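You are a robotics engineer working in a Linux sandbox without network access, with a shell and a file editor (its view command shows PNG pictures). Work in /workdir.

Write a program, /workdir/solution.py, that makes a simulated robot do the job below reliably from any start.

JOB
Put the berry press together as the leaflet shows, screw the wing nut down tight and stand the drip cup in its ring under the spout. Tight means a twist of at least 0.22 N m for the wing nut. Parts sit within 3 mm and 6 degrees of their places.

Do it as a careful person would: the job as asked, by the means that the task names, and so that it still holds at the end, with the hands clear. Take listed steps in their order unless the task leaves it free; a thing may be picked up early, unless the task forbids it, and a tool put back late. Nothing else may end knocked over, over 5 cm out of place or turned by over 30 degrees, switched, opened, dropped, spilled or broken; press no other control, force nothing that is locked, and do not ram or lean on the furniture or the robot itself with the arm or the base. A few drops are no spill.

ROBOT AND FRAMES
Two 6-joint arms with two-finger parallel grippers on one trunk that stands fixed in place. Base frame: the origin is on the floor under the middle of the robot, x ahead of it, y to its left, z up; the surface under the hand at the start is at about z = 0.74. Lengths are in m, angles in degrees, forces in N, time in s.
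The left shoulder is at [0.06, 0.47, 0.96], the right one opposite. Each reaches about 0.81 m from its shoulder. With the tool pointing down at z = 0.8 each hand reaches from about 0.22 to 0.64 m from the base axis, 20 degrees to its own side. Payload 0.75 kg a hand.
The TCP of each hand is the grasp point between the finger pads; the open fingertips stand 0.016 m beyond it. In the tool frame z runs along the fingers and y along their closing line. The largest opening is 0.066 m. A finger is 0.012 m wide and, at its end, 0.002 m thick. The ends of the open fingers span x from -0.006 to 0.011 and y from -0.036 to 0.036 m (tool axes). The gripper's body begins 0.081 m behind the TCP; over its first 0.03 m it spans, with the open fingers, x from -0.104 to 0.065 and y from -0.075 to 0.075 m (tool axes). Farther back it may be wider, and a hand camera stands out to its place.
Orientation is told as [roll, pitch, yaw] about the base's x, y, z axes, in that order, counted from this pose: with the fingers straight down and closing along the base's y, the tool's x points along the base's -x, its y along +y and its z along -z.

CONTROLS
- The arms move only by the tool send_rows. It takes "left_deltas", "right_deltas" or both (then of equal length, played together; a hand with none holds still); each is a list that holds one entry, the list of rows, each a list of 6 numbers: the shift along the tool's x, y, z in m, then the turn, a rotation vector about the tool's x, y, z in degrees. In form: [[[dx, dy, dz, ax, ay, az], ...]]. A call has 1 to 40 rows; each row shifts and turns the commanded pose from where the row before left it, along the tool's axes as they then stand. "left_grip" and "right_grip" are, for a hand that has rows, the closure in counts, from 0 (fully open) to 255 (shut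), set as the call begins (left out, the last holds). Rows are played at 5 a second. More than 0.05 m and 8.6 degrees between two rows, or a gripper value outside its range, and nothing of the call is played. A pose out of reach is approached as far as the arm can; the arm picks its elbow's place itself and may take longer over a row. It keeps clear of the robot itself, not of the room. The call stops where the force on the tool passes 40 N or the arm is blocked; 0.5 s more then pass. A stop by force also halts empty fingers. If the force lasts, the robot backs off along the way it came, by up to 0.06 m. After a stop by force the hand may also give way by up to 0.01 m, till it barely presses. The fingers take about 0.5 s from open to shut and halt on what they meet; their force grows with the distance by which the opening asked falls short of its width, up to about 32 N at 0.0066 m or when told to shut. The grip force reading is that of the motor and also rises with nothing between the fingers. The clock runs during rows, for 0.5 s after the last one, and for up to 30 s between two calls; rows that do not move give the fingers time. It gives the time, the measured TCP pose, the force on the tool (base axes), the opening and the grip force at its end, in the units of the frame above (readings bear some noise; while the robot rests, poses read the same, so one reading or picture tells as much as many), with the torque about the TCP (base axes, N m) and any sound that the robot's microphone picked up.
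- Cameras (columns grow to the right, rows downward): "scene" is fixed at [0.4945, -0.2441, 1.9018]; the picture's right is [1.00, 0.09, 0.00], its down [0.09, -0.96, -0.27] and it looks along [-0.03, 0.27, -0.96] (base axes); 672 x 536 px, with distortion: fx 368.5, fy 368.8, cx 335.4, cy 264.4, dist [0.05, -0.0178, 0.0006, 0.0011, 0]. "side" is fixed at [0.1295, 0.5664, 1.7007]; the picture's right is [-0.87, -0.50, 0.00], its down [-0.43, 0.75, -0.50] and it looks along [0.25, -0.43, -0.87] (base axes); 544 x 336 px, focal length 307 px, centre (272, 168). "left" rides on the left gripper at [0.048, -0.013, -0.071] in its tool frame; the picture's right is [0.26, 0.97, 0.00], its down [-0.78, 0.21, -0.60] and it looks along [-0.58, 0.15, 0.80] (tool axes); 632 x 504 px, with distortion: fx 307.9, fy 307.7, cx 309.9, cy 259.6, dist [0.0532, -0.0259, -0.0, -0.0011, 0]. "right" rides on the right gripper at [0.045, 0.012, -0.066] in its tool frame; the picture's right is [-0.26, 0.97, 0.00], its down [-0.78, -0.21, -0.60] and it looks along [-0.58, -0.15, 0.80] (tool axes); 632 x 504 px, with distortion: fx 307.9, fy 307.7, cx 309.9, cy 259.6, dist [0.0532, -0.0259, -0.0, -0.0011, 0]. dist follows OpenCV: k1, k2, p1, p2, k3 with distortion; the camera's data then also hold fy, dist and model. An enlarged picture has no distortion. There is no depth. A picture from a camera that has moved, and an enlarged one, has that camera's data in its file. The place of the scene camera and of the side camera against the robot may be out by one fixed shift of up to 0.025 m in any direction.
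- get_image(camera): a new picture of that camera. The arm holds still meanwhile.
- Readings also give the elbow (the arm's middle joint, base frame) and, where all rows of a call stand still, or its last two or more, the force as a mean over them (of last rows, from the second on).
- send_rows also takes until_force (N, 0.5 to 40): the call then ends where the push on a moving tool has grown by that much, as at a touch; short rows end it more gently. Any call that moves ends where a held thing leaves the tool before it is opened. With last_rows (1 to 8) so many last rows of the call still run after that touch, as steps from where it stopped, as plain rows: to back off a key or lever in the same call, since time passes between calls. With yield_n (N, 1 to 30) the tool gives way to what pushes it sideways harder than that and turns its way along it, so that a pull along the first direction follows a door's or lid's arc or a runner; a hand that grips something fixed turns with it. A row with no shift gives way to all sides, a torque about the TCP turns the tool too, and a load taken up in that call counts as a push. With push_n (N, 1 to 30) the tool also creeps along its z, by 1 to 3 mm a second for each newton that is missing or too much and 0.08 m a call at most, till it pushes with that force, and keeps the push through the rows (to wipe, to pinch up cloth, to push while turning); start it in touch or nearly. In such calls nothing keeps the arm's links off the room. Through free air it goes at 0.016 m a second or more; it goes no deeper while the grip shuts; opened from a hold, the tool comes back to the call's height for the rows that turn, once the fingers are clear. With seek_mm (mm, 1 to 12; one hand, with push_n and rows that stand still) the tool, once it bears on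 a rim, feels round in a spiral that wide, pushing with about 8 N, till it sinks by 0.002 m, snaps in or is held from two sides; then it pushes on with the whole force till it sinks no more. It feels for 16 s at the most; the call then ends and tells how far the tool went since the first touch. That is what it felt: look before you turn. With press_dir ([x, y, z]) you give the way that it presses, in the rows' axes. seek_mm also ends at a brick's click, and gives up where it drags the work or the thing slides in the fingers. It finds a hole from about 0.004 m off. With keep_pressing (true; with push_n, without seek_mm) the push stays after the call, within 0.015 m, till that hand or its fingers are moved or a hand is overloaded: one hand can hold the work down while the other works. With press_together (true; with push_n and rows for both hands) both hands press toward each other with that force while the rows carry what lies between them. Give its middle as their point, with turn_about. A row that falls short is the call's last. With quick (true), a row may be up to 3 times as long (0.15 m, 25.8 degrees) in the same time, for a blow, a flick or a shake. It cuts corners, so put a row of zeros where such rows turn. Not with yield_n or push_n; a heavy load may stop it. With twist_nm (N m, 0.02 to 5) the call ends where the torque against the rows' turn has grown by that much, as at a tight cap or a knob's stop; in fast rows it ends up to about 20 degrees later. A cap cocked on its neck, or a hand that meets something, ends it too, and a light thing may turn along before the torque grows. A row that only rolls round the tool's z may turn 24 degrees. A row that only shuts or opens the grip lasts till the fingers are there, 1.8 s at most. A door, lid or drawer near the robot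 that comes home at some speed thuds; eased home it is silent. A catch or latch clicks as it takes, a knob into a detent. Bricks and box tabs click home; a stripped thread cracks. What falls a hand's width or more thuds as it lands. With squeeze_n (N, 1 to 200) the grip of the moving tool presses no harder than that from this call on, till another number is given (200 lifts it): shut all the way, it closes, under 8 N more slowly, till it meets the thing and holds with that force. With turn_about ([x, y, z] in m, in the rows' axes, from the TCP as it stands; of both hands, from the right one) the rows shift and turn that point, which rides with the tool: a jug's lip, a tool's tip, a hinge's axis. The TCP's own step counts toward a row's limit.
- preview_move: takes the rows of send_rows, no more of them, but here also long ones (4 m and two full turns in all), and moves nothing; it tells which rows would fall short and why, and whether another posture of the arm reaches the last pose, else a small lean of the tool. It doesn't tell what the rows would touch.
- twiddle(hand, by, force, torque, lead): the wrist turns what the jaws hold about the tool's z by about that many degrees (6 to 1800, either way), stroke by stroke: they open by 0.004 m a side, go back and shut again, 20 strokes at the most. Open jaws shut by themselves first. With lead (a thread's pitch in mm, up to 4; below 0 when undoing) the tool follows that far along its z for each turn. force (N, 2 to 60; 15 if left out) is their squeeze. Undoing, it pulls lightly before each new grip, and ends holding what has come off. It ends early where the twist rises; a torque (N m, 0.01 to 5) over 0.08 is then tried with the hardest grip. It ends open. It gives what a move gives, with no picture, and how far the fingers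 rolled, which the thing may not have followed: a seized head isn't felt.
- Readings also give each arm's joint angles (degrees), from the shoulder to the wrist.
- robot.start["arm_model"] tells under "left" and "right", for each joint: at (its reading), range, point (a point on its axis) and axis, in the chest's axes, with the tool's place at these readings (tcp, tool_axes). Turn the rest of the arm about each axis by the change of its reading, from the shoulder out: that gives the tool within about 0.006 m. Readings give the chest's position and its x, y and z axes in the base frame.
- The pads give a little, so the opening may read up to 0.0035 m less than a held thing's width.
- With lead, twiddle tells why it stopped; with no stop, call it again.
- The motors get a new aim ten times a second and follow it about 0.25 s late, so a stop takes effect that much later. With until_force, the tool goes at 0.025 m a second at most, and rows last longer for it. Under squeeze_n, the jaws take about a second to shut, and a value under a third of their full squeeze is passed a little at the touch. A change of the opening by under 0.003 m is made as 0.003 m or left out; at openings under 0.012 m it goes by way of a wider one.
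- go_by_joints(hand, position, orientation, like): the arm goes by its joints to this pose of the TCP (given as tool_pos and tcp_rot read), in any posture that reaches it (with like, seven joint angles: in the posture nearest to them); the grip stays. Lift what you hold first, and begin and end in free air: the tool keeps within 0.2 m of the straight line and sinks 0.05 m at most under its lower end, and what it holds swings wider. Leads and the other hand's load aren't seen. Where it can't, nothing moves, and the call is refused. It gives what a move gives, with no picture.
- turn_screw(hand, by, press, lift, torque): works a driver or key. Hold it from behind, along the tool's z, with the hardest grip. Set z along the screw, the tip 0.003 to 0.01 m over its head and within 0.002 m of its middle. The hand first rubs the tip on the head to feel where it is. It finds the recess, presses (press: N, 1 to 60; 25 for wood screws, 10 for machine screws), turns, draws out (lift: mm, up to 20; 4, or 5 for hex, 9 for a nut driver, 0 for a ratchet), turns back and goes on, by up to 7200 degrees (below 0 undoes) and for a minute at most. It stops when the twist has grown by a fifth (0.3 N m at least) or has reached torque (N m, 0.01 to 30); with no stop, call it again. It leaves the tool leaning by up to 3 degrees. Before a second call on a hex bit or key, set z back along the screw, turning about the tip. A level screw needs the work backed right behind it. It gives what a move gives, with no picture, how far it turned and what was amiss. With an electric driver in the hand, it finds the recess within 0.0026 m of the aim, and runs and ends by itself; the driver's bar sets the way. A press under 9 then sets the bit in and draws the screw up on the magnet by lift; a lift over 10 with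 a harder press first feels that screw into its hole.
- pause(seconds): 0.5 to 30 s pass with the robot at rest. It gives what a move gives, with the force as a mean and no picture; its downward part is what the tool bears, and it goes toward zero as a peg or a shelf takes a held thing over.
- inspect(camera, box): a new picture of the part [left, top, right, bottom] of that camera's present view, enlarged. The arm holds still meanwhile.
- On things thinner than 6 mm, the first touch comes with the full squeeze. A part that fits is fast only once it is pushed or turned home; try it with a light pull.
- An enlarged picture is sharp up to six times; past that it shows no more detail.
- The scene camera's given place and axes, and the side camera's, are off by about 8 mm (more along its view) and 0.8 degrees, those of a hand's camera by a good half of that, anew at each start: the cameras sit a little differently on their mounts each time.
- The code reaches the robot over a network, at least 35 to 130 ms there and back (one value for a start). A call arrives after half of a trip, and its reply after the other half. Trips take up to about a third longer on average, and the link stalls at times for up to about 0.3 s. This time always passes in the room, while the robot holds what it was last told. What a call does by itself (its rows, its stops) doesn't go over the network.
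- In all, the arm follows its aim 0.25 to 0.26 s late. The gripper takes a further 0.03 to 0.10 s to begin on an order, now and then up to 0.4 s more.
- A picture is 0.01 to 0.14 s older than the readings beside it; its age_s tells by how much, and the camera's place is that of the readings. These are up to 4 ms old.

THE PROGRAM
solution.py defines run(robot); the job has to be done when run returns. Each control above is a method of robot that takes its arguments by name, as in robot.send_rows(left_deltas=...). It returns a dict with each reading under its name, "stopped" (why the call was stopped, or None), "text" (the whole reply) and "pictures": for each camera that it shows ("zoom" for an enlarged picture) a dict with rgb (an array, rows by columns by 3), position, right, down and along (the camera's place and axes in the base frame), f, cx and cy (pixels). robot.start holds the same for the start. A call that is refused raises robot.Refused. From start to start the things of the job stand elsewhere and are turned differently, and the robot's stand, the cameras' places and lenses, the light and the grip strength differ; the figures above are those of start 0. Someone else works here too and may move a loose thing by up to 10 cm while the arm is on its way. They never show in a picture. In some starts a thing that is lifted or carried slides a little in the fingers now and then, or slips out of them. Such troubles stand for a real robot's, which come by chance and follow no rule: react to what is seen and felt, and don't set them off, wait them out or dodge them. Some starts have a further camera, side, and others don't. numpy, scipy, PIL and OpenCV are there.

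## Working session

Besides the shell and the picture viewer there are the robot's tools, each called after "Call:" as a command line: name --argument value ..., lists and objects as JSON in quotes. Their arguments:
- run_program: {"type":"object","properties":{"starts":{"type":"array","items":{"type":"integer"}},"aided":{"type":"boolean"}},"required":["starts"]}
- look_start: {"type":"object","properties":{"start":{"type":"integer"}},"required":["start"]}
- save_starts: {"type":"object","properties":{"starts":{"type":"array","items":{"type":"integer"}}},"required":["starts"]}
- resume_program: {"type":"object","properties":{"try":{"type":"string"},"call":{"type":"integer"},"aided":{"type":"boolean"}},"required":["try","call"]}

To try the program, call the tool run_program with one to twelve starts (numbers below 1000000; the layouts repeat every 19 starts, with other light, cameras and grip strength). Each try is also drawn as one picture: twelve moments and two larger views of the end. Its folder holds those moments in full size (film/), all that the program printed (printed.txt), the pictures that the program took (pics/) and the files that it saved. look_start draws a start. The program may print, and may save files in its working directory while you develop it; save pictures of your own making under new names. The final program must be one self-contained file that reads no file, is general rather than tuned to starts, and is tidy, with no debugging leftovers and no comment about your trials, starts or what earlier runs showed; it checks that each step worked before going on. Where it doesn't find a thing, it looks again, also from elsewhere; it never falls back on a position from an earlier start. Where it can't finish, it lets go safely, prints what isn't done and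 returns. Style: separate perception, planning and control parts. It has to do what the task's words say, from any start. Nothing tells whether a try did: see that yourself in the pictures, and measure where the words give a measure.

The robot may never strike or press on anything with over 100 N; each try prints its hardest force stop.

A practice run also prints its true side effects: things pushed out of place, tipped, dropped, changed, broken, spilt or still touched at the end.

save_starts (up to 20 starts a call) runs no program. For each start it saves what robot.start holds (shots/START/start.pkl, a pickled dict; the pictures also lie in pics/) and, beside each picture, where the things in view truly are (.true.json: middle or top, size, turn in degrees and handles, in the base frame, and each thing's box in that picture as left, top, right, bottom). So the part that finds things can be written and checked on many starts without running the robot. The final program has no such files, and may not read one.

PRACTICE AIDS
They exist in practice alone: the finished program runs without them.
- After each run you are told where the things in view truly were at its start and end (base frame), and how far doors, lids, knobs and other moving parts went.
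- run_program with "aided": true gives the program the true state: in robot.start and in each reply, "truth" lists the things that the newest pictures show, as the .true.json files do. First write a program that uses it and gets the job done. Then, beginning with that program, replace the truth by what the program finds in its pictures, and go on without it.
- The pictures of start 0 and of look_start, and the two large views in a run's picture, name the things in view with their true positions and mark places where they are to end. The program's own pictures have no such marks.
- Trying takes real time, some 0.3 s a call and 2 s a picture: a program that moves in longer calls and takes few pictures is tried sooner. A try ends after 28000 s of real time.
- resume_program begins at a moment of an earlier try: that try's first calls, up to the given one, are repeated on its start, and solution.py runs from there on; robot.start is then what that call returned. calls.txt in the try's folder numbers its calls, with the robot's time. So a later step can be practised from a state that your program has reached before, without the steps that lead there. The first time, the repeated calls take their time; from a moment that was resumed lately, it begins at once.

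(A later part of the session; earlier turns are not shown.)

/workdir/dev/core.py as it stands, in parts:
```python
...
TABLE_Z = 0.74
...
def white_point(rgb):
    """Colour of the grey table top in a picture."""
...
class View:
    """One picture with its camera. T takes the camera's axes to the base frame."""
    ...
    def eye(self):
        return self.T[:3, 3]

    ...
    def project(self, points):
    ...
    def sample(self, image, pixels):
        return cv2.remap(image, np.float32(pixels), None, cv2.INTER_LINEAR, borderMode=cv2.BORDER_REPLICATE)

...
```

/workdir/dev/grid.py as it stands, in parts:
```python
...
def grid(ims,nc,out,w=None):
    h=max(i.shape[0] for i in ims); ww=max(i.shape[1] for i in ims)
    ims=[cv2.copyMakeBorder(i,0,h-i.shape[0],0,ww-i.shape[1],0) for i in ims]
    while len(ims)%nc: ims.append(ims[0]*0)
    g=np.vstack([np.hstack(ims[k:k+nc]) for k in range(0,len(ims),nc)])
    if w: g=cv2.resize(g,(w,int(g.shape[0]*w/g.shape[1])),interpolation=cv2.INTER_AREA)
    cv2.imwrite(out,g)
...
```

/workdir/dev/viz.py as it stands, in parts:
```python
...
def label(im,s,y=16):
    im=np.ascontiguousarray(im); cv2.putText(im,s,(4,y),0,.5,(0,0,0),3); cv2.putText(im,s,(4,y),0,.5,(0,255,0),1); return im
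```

Call:
run_program --starts '[0,1,2,3,4,5,6,7,8,9]' --aided true

```text
start 0: the program ran to its end; ended at 12 s after 14 calls; force stops 0; side effects: none; picture: runs/011_start0/film.png
truly, at the start (base frame, m): sieve disc middle [0.364, -0.259, 0.759], turned -87.0 degrees; basket stave middle [0.495, 0.483, 0.779], turned 95.0 degrees; basket stave middle [0.304, 0.435, 0.787], turned 130.0 degrees; basket stave middle [0.443, 0.488, 0.779], turned -163.0 degrees; basket stave middle [0.264, 0.124, 0.747], turned -60.0 degrees; basket stave middle [0.289, 0.254, 0.787], turned -168.0 degrees; basket stave middle [0.577, 0.146, 0.779], turned -1.0 degrees; basket stave middle [0.475, 0.157, 0.779], turned 58.0 degrees; basket stave middle [0.433, 0.202, 0.787], turned 66.0 degrees; steel hoop middle [0.481, 0.342, 0.761], turned -77.0 degrees; press plate middle [0.371, -0.382, 0.778], turned -87.0 degrees; spacer block middle [0.597, -0.09, 0.745], turned 79.0 degrees; spacer block middle [0.63, -0.207, 0.752], turned -165.0 degrees; thrust washer middle [0.482, -0.401, 0.76], turned -87.0 degrees; drip cup middle [0.392, -0.511, 0.757], turned -129.0 degrees; wing nut middle [0.521, -0.326, 0.76], turned -168.0 degrees
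truly, at the end (base frame, m): sieve disc middle [0.364, -0.259, 0.759], turned -87.0 degrees; basket stave middle [0.495, 0.483, 0.779], turned 95.0 degrees; basket stave middle [0.304, 0.435, 0.787], turned 130.0 degrees; basket stave middle [0.443, 0.488, 0.779], turned -163.0 degrees; basket stave middle [0.264, 0.124, 0.747], turned -60.0 degrees; basket stave middle [0.289, 0.254, 0.787], turned -168.0 degrees; basket stave middle [0.577, 0.146, 0.779], turned -1.0 degrees; basket stave middle [0.475, 0.157, 0.779], turned 58.0 degrees; basket stave middle [0.433, 0.202, 0.787], turned 66.0 degrees; steel hoop middle [0.481, 0.342, 0.761], turned -77.0 degrees; press plate middle [0.371, -0.382, 0.778], turned -87.0 degrees; spacer block middle [0.597, -0.09, 0.745], turned 79.0 degrees; spacer block middle [0.63, -0.207, 0.752], turned -165.0 degrees; thrust washer middle [0.482, -0.401, 0.76], turned -87.0 degrees; drip cup middle [0.392, -0.511, 0.757], turned -129.0 degrees; wing nut middle [0.521, -0.326, 0.76], turned -168.0 degrees

start 1: the program ran to its end; ended at 13 s after 22 calls; force stops 0; side effects: none; picture: runs/011_start1/film.png
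truly, at the start (base frame, m): sieve disc middle [0.343, -0.251, 0.759], turned -104.0 degrees; basket stave middle [0.32, 0.48, 0.779], turned 42.0 degrees; basket stave middle [0.291, 0.097, 0.779], turned 89.0 degrees; basket stave middle [0.467, 0.532, 0.779], turned -52.0 degrees; basket stave middle [0.391, 0.504, 0.779], turned -2.0 degrees; basket stave middle [0.307, 0.316, 0.787], turned 68.0 degrees; basket stave middle [0.611, 0.075, 0.779], turned 47.0 degrees; basket stave middle [0.28, 0.055, 0.779], turned 136.0 degrees; basket stave middle [0.588, 0.141, 0.779], turned -142.0 degrees; steel hoop middle [0.58, 0.3, 0.762], turned -119.0 degrees; press plate middle [0.424, -0.549, 0.77], turned -166.0 degrees; spacer block middle [0.482, -0.209, 0.753], turned -72.0 degrees; spacer block middle [0.726, -0.386, 0.745], turned -131.0 degrees; thrust washer middle [0.458, -0.4, 0.76], turned -94.0 degrees; drip cup middle [0.497, -0.306, 0.765], turned 27.0 degrees; wing nut middle [0.672, -0.198, 0.752], turned -135.0 degrees
truly, at the end (base frame, m): sieve disc middle [0.343, -0.251, 0.759], turned -104.0 degrees; basket stave middle [0.32, 0.48, 0.779], turned 42.0 degrees; basket stave middle [0.291, 0.097, 0.779], turned 89.0 degrees; basket stave middle [0.467, 0.532, 0.779], turned -52.0 degrees; basket stave middle [0.391, 0.504, 0.779], turned -2.0 degrees; basket stave middle [0.307, 0.316, 0.787], turned 68.0 degrees; basket stave middle [0.611, 0.075, 0.779], turned 47.0 degrees; basket stave middle [0.28, 0.055, 0.779], turned 136.0 degrees; basket stave middle [0.588, 0.141, 0.779], turned -142.0 degrees; steel hoop middle [0.58, 0.3, 0.762], turned -119.0 degrees; press plate middle [0.424, -0.549, 0.77], turned -166.0 degrees; spacer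 block middle [0.482, -0.209, 0.753], turned -72.0 degrees; spacer block middle [0.726, -0.386, 0.745], turned -131.0 degrees; thrust washer middle [0.458, -0.4, 0.76], turned -94.0 degrees; drip cup middle [0.497, -0.306, 0.765], turned 27.0 degrees; wing nut middle [0.672, -0.198, 0.752], turned -135.0 degrees

start 2: the program ran to its end; ended at 11 s after 22 calls; force stops 0; side effects: none; picture: runs/011_start2/film.png
truly, at the start (base frame, m): sieve disc middle [0.33, -0.148, 0.759], turned -92.0 degrees; basket stave middle [0.462, 0.608, 0.779], turned -143.0 degrees; basket stave middle [0.344, 0.504, 0.787], turned 2.0 degrees; basket stave middle [0.354, 0.425, 0.787], turned -7.0 degrees; basket stave middle [0.394, 0.239, 0.77], turned -8.0 degrees; basket stave middle [0.364, 0.563, 0.779], turned -119.0 degrees; basket stave middle [0.634, 0.23, 0.779], turned -85.0 degrees; basket stave middle [0.297, 0.235, 0.779], turned -88.0 degrees; basket stave middle [0.649, 0.046, 0.779], turned -96.0 degrees; steel hoop middle [0.488, 0.405, 0.765], turned 84.0 degrees; press plate middle [0.325, -0.271, 0.778], turned -92.0 degrees; spacer block middle [0.497, -0.235, 0.753], turned -103.0 degrees; spacer block middle [0.403, -0.392, 0.745], turned -46.0 degrees; thrust washer middle [0.434, -0.301, 0.76], turned -92.0 degrees; drip cup middle [0.603, -0.26, 0.762], turned -85.0 degrees; wing nut middle [0.604, -0.123, 0.758], turned -31.0 degrees
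truly, at the end (base frame, m): sieve disc middle [0.33, -0.148, 0.759], turned -92.0 degrees; basket stave middle [0.462, 0.608, 0.779], turned -143.0 degrees; basket stave middle [0.344, 0.504, 0.787], turned 2.0 degrees; basket stave middle [0.354, 0.425, 0.787], turned -7.0 degrees; basket stave middle [0.394, 0.239, 0.77], turned -8.0 degrees; basket stave middle [0.364, 0.563, 0.779], turned -119.0 degrees; basket stave middle [0.634, 0.23, 0.779], turned -85.0 degrees; basket stave middle [0.297, 0.235, 0.779], turned -88.0 degrees; basket stave middle [0.649, 0.046, 0.779], turned -96.0 degrees; steel hoop middle [0.488, 0.405, 0.765], turned 84.0 degrees; press plate middle [0.325, -0.271, 0.778], turned -92.0 degrees; spacer block middle [0.497, -0.235, 0.753], turned -103.0 degrees; spacer block middle [0.403, -0.392, 0.745], turned -46.0 degrees; thrust washer middle [0.434, -0.301, 0.76], turned -92.0 degrees; drip cup middle [0.603, -0.26, 0.762], turned -85.0 degrees; wing nut middle [0.604, -0.123, 0.758], turned -31.0 degrees

start 3: the program ran to its end; ended at 12 s after 18 calls; force stops 0; side effects: none; picture: runs/011_start3/film.png
truly, at the start (base frame, m): sieve disc middle [0.298, -0.174, 0.759], turned 177.0 degrees; basket stave middle [0.414, 0.173, 0.767], turned 90.0 degrees; basket stave middle [0.287, 0.567, 0.779], turned -4.0 degrees; basket stave middle [0.38, 0.335, 0.787], turned -84.0 degrees; basket stave middle [0.474, 0.309, 0.787], turned -2.0 degrees; basket stave middle [0.412, 0.271, 0.787], turned 76.0 degrees; basket stave middle [0.537, 0.186, 0.779], turned -82.0 degrees; basket stave middle [0.328, 0.535, 0.779], turned -95.0 degrees; basket stave middle [0.422, 0.2, 0.767], turned -90.0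 degrees; steel hoop middle [0.471, 0.477, 0.758], turned -161.0 degrees; press plate middle [0.323, -0.424, 0.775], turned -5.0 degrees; spacer block middle [0.689, -0.28, 0.745], turned 84.0 degrees; spacer block middle [0.518, -0.299, 0.753], turned 156.0 degrees; thrust washer middle [0.408, -0.36, 0.76], turned -90.0 degrees; drip cup middle [0.498, -0.48, 0.757], turned -118.0 degrees; wing nut middle [0.511, -0.153, 0.76], turned -4.0 degrees
truly, at the end (base frame, m): sieve disc middle [0.298, -0.174, 0.759], turned 177.0 degrees; basket stave middle [0.414, 0.173, 0.767], turned 90.0 degrees; basket stave middle [0.287, 0.567, 0.779], turned -4.0 degrees; basket stave middle [0.38, 0.335, 0.787], turned -84.0 degrees; basket stave middle [0.474, 0.309, 0.787], turned -2.0 degrees; basket stave middle [0.412, 0.271, 0.787], turned 76.0 degrees; basket stave middle [0.537, 0.186, 0.779], turned -82.0 degrees; basket stave middle [0.328, 0.535, 0.779], turned -95.0 degrees; basket stave middle [0.422, 0.2, 0.767], turned -90.0 degrees; steel hoop middle [0.471, 0.477, 0.758], turned -161.0 degrees; press plate middle [0.323, -0.424, 0.775], turned -5.0 degrees; spacer block middle [0.689, -0.28, 0.745], turned 84.0 degrees; spacer block middle [0.518, -0.299, 0.753], turned 156.0 degrees; thrust washer middle [0.408, -0.36, 0.76], turned -90.0 degrees; drip cup middle [0.498, -0.48, 0.757], turned -118.0 degrees; wing nut middle [0.511, -0.153, 0.76], turned -4.0 degrees

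start 4: the program ran to its end; ended at 12 s after 22 calls; force stops 0; side effects: none; picture: runs/011_start4/film.png
truly, at the start (base frame, m): sieve disc middle [0.356, -0.173, 0.759], turned -127.0 degrees; basket stave middle [0.29, 0.382, 0.787], turned 175.0 degrees; basket stave middle [0.326, 0.592, 0.779], turned -31.0 degrees; basket stave middle [0.674, 0.348, 0.779], turned -180.0 degrees; basket stave middle [0.362, 0.37, 0.787], turned -58.0 degrees; basket stave middle [0.357, 0.537, 0.787], turned -11.0 degrees; basket stave middle [0.433, 0.257, 0.779], turned -123.0 degrees; basket stave middle [0.511, 0.607, 0.747], turned 107.0 degrees; basket stave middle [0.603, 0.113, 0.779], turned -123.0 degrees; steel hoop middle [0.528, 0.412, 0.765], turned -90.0 degrees; press plate middle [0.322, -0.363, 0.778], turned 79.0 degrees; spacer block middle [0.612, 0.03, 0.745], turned -157.0 degrees; spacer block middle [0.616, -0.239, 0.752], turned 30.0 degrees; thrust washer middle [0.448, -0.353, 0.76], turned -94.0 degrees; drip cup middle [0.599, -0.065, 0.757], turned -110.0 degrees; wing nut middle [0.609, -0.356, 0.757], turned 52.0 degrees
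truly, at the end (base frame, m): sieve disc middle [0.356, -0.173, 0.759], turned -127.0 degrees; basket stave middle [0.29, 0.382, 0.787], turned 175.0 degrees; basket stave middle [0.326, 0.592, 0.779], turned -31.0 degrees; basket stave middle [0.674, 0.348, 0.779], turned -180.0 degrees; basket stave middle [0.362, 0.37, 0.787], turned -58.0 degrees; basket stave middle [0.357, 0.537, 0.787], turned -11.0 degrees; basket stave middle [0.433, 0.257, 0.779], turned -123.0 degrees; basket stave middle [0.511, 0.607, 0.747], turned 107.0 degrees; basket stave middle [0.603, 0.113, 0.779], turned -123.0 degrees; steel hoop middle [0.528, 0.412, 0.765], turned -90.0 degrees; press plate middle [0.322, -0.363, 0.778], turned 79.0 degrees; spacer block middle [0.612, 0.03, 0.745], turned -157.0 degrees; spacer block middle [0.616, -0.239, 0.752], turned 30.0 degrees; thrust washer middle [0.448, -0.353, 0.76], turned -94.0 degrees; drip cup middle [0.599, -0.065, 0.757], turned -110.0 degrees; wing nut middle [0.609, -0.356, 0.757], turned 52.0 degrees

start 5: the program ran to its end; ended at 13 s after 22 calls; force stops 0; side effects: none; picture: runs/011_start5/film.png
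truly, at the start (base frame, m): sieve disc middle [0.557, -0.23, 0.759], turned 24.0 degrees; basket stave middle [0.502, 0.358, 0.779], turned 1.0 degrees; basket stave middle [0.447, 0.409, 0.787], turned -161.0 degrees; basket stave middle [0.445, 0.458, 0.787], turned 160.0 degrees; basket stave middle [0.353, 0.563, 0.787], turned -172.0 degrees; basket stave middle [0.327, 0.687, 0.747], turned -92.0 degrees; basket stave middle [0.624, 0.312, 0.779], turned -115.0 degrees; basket stave middle [0.603, 0.271, 0.779], turned -107.0 degrees; basket stave middle [0.403, 0.363, 0.779], turned 178.0 degrees; steel hoop middle [0.542, 0.591, 0.761], turned -146.0 degrees; press plate middle [0.331, -0.104, 0.778], turned -91.0 degrees; spacer block middle [0.643, -0.109, 0.745], turned 70.0 degrees; spacer block middle [0.436, -0.095, 0.753], turned 115.0 degrees; thrust washer middle [0.458, -0.21, 0.76], turned -90.0 degrees; drip cup middle [0.627, 0.071, 0.757], turned 112.0 degrees; wing nut middle [0.361, -0.335, 0.752], turned -91.0 degrees
truly, at the end (base frame, m): sieve disc middle [0.557, -0.23, 0.759], turned 24.0 degrees; basket stave middle [0.502, 0.358, 0.779], turned 1.0 degrees; basket stave middle [0.447, 0.409, 0.787], turned -161.0 degrees; basket stave middle [0.445, 0.458, 0.787], turned 160.0 degrees; basket stave middle [0.353, 0.563, 0.787], turned -172.0 degrees; basket stave middle [0.327, 0.687, 0.747], turned -92.0 degrees; basket stave middle [0.624, 0.312, 0.779], turned -115.0 degrees; basket stave middle [0.603, 0.271, 0.779], turned -107.0 degrees; basket stave middle [0.403, 0.363, 0.779], turned 178.0 degrees; steel hoop middle [0.542, 0.591, 0.761], turned -146.0 degrees; press plate middle [0.331, -0.104, 0.778], turned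 -91.0 degrees; spacer block middle [0.643, -0.109, 0.745], turned 70.0 degrees; spacer block middle [0.436, -0.095, 0.753], turned 115.0 degrees; thrust washer middle [0.458, -0.21, 0.76], turned -90.0 degrees; drip cup middle [0.627, 0.071, 0.757], turned 112.0 degrees; wing nut middle [0.361, -0.335, 0.752], turned -91.0 degrees

start 6: the program ran to its end; ended at 12 s after 18 calls; force stops 0; side effects: none; picture: runs/011_start6/film.png
truly, at the start (base frame, m): sieve disc middle [0.411, -0.14, 0.759], turned -91.0 degrees; basket stave middle [0.336, 0.602, 0.779], turned -80.0 degrees; basket stave middle [0.291, 0.177, 0.779], turned -72.0 degrees; basket stave middle [0.465, 0.325, 0.787], turned 38.0 degrees; basket stave middle [0.343, 0.408, 0.787], turned 4.0 degrees; basket stave middle [0.63, 0.357, 0.779], turned -133.0 degrees; basket stave middle [0.606, 0.209, 0.779], turned 158.0 degrees; basket stave middle [0.275, 0.238, 0.779], turned 178.0 degrees; basket stave middle [0.646, 0.071, 0.779], turned -96.0 degrees; steel hoop middle [0.511, 0.481, 0.761], turned -84.0 degrees; press plate middle [0.527, -0.193, 0.778], turned -87.0 degrees; spacer block middle [0.304, -0.425, 0.745], turned 48.0 degrees; spacer block middle [0.409, -0.389, 0.745], turned 57.0 degrees; thrust washer middle [0.518, -0.29, 0.76], turned -91.0 degrees; drip cup middle [0.653, -0.28, 0.765], turned -144.0 degrees; wing nut middle [0.621, -0.09, 0.76], turned 146.0 degrees
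truly, at the end (base frame, m): sieve disc middle [0.411, -0.14, 0.759], turned -91.0 degrees; basket stave middle [0.336, 0.602, 0.779], turned -80.0 degrees; basket stave middle [0.291, 0.177, 0.779], turned -72.0 degrees; basket stave middle [0.465, 0.325, 0.787], turned 38.0 degrees; basket stave middle [0.343, 0.408, 0.787], turned 4.0 degrees; basket stave middle [0.63, 0.357, 0.779], turned -133.0 degrees; basket stave middle [0.606, 0.209, 0.779], turned 158.0 degrees; basket stave middle [0.275, 0.238, 0.779], turned 178.0 degrees; basket stave middle [0.646, 0.071, 0.779], turned -96.0 degrees; steel hoop middle [0.511, 0.481, 0.761], turned -84.0 degrees; press plate middle [0.527, -0.193, 0.778], turned -87.0 degrees; spacer block middle [0.304, -0.425, 0.745], turned 48.0 degrees; spacer block middle [0.409, -0.389, 0.745], turned 57.0 degrees; thrust washer middle [0.518, -0.29, 0.76], turned -91.0 degrees; drip cup middle [0.653, -0.28, 0.765], turned -144.0 degrees; wing nut middle [0.621, -0.09, 0.76], turned 146.0 degrees

start 7: the program ran to its end; ended at 13 s after 22 calls; force stops 0; side effects: none; picture: runs/011_start7/film.png
truly, at the start (base frame, m): sieve disc middle [0.353, -0.328, 0.759], turned -94.0 degrees; basket stave middle [0.245, 0.394, 0.787], turned -15.0 degrees; basket stave middle [0.611, 0.143, 0.747], turned 168.0 degrees; basket stave middle [0.467, 0.424, 0.787], turned 154.0 degrees; basket stave middle [0.247, 0.031, 0.779], turned 7.0 degrees; basket stave middle [0.425, 0.289, 0.787], turned 62.0 degrees; basket stave middle [0.225, -0.028, 0.779], turned 143.0 degrees; basket stave middle [0.323, 0.104, 0.755], turned -84.0 degrees; basket stave middle [0.523, 0.07, 0.747], turned -107.0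 degrees; steel hoop middle [0.568, 0.32, 0.759], turned 4.0 degrees; press plate middle [0.352, -0.505, 0.778], turned 119.0 degrees; spacer block middle [0.482, -0.315, 0.753], turned -80.0 degrees; spacer block middle [0.458, -0.406, 0.753], turned -94.0 degrees; thrust washer middle [0.452, -0.484, 0.76], turned -94.0 degrees; drip cup middle [0.588, -0.459, 0.765], turned 48.0 degrees; wing nut middle [0.591, -0.287, 0.76], turned 97.0 degrees
truly, at the end (base frame, m): sieve disc middle [0.353, -0.328, 0.759], turned -94.0 degrees; basket stave middle [0.245, 0.394, 0.787], turned -15.0 degrees; basket stave middle [0.611, 0.143, 0.747], turned 168.0 degrees; basket stave middle [0.467, 0.424, 0.787], turned 154.0 degrees; basket stave middle [0.247, 0.031, 0.779], turned 7.0 degrees; basket stave middle [0.425, 0.289, 0.787], turned 62.0 degrees; basket stave middle [0.225, -0.028, 0.779], turned 143.0 degrees; basket stave middle [0.323, 0.104, 0.755], turned -84.0 degrees; basket stave middle [0.523, 0.07, 0.747], turned -107.0 degrees; steel hoop middle [0.568, 0.32, 0.759], turned 4.0 degrees; press plate middle [0.352, -0.505, 0.778], turned 119.0 degrees; spacer block middle [0.482, -0.315, 0.753], turned -80.0 degrees; spacer block middle [0.458, -0.406, 0.753], turned -94.0 degrees; thrust washer middle [0.452, -0.484, 0.76], turned -94.0 degrees; drip cup middle [0.588, -0.459, 0.765], turned 48.0 degrees; wing nut middle [0.591, -0.287, 0.76], turned 97.0 degrees

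start 8: the program ran to its end; ended at 11 s after 22 calls; force stops 0; side effects: none; picture: runs/011_start8/film.png
truly, at the start (base frame, m): sieve disc middle [0.505, -0.533, 0.751], turned 7.0 degrees; basket stave middle [0.461, 0.484, 0.779], turned 6.0 degrees; basket stave middle [0.42, 0.516, 0.779], turned -73.0 degrees; basket stave middle [0.369, 0.016, 0.779], turned -166.0 degrees; basket stave middle [0.398, -0.049, 0.779], turned -8.0 degrees; basket stave middle [0.531, 0.192, 0.787], turned -150.0 degrees; basket stave middle [0.443, 0.303, 0.787], turned -4.0 degrees; basket stave middle [0.713, 0.118, 0.779], turned -28.0 degrees; basket stave middle [0.507, 0.326, 0.787], turned 113.0 degrees; steel hoop middle [0.656, 0.275, 0.76], turned -11.0 degrees; press plate middle [0.46, -0.344, 0.778], turned -173.0 degrees; spacer block middle [0.59, -0.288, 0.753], turned 49.0 degrees; spacer block middle [0.448, -0.24, 0.753], turned 31.0 degrees; thrust washer middle [0.548, -0.4, 0.76], turned -90.0 degrees; drip cup middle [0.635, -0.43, 0.765], turned -29.0 degrees; wing nut middle [0.692, -0.247, 0.76], turned -144.0 degrees
truly, at the end (base frame, m): sieve disc middle [0.505, -0.533, 0.751], turned 7.0 degrees; basket stave middle [0.461, 0.484, 0.779], turned 6.0 degrees; basket stave middle [0.42, 0.516, 0.779], turned -73.0 degrees; basket stave middle [0.369, 0.016, 0.779], turned -166.0 degrees; basket stave middle [0.398, -0.049, 0.779], turned -8.0 degrees; basket stave middle [0.531, 0.192, 0.787], turned -150.0 degrees; basket stave middle [0.443, 0.303, 0.787], turned -4.0 degrees; basket stave middle [0.713, 0.118, 0.779], turned -28.0 degrees; basket stave middle [0.507, 0.326, 0.787], turned 113.0 degrees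; steel hoop middle [0.656, 0.275, 0.76], turned -11.0 degrees; press plate middle [0.46, -0.344, 0.778], turned -173.0 degrees; spacer block middle [0.59, -0.288, 0.753], turned 49.0 degrees; spacer block middle [0.448, -0.24, 0.753], turned 31.0 degrees; thrust washer middle [0.548, -0.4, 0.76], turned -90.0 degrees; drip cup middle [0.635, -0.43, 0.765], turned -29.0 degrees; wing nut middle [0.692, -0.247, 0.76], turned -144.0 degrees

start 9: the program ran to its end; ended at 12 s after 22 calls; force stops 0; side effects: none; picture: runs/011_start9/film.png
truly, at the start (base frame, m): sieve disc middle [0.38, -0.346, 0.759], turned 119.0 degrees; basket stave middle [0.283, -0.006, 0.779], turned -168.0 degrees; basket stave middle [0.292, 0.201, 0.787], turned 88.0 degrees; basket stave middle [0.512, 0.31, 0.787], turned 101.0 degrees; basket stave middle [0.292, 0.109, 0.787], turned 102.0 degrees; basket stave middle [0.352, 0.163, 0.787], turned -90.0 degrees; basket stave middle [0.45, 0.273, 0.787], turned -149.0 degrees; basket stave middle [0.389, 0.379, 0.779], turned 169.0 degrees; basket stave middle [0.317, 0.405, 0.779], turned -3.0 degrees; steel hoop middle [0.521, 0.142, 0.761], turned 175.0 degrees; press plate middle [0.501, -0.607, 0.77], turned -13.0 degrees; spacer block middle [0.622, -0.216, 0.745], turned 62.0 degrees; spacer block middle [0.592, -0.36, 0.753], turned 96.0 degrees; thrust washer middle [0.458, -0.51, 0.76], turned -90.0 degrees; drip cup middle [0.305, -0.611, 0.757], turned 165.0 degrees; wing nut middle [0.497, -0.319, 0.76], turned 92.0 degrees
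truly, at the end (base frame, m): sieve disc middle [0.38, -0.346, 0.759], turned 119.0 degrees; basket stave middle [0.283, -0.006, 0.779], turned -168.0 degrees; basket stave middle [0.292, 0.201, 0.787], turned 88.0 degrees; basket stave middle [0.512, 0.31, 0.787], turned 101.0 degrees; basket stave middle [0.292, 0.109, 0.787], turned 102.0 degrees; basket stave middle [0.352, 0.163, 0.787], turned -90.0 degrees; basket stave middle [0.45, 0.273, 0.787], turned -149.0 degrees; basket stave middle [0.389, 0.379, 0.779], turned 169.0 degrees; basket stave middle [0.317, 0.405, 0.779], turned -3.0 degrees; steel hoop middle [0.521, 0.142, 0.761], turned 175.0 degrees; press plate middle [0.501, -0.607, 0.77], turned -13.0 degrees; spacer block middle [0.622, -0.216, 0.745], turned 62.0 degrees; spacer block middle [0.592, -0.36, 0.753], turned 96.0 degrees; thrust washer middle [0.458, -0.51, 0.76], turned -90.0 degrees; drip cup middle [0.305, -0.611, 0.757], turned 165.0 degrees; wing nut middle [0.497, -0.319, 0.76], turned 92.0 degrees
```

```bash
cd /workdir && cat > dev/mos.py <<'EOF'
import sys; sys.path.insert(0,'dev')
from core import *; from viz import *
def mosaic(wide,tiles,scale=1250):
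    white=white_point(wide['rgb']); whole=View(wide,white); eye=whole.eye
    f=scale*(eye[2]-TABLE_Z); W,H=int(1.6*scale),int(.74*scale)
    pic=dict(rgb=np.zeros((H,W,3),np.uint8),position=eye,right=-Y,down=-X,along=-Z,f=f,cx=(0.8-eye[1])*scale,cy=(0.88-eye[0])*scale)
    top=View(pic,white); uv=np.stack(np.meshgrid(np.arange(W),np.arange(H)),-1).astype(float)
    P=eye+np.dstack([(uv-top.centre)/f,np.ones((H,W))])@top.T[:3,:3].T
    base=whole.sample(whole.raw.astype('f4'),whole.project(P)); acc=base*1e-3; wsum=np.full((H,W),1e-3)
    for t in tiles:
        v=View(t,white); px=v.project(P); w=np.clip(np.minimum(px,[v.width-1,v.height-1]-px).min(-1),0,20)
        if (w>0).sum()<100: continue
        im=v.sample(v.raw.astype('f4'),px); g=np.median((base[w>0]+2)/(im[w>0]+2),axis=0); acc+=im*g*w[...,None]; wsum+=w
    pic['rgb']=np.clip(acc/wsum[...,None],0,255).astype('u1')
    return pic
if __name__=='__main__':
    ims=[]
    for s in range(10):
        L=pickle.load(open(f'runs/011_start{s}/log.pkl','rb')); p=mosaic(L[0]['pic'],[l['pic'] for l in L if l['tag']=='tile'])
        pickle.dump((p,L[0]['truth']),open(f'dev/mos{s}.pkl','wb'))
        ims.append(label(cv2.resize(p['rgb'][:,:,::-1],None,fx=.48,fy=.48,interpolation=cv2.INTER_AREA),f"{s} {np.round(p['position'],2)}"))
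    grid(ims,2,'dev/a.png')
EOF
export OMP_NUM_THREADS=1; time python3 dev/mos.py
```

```text
real	0m45.045s
user	0m42.731s
sys	0m2.290s
```

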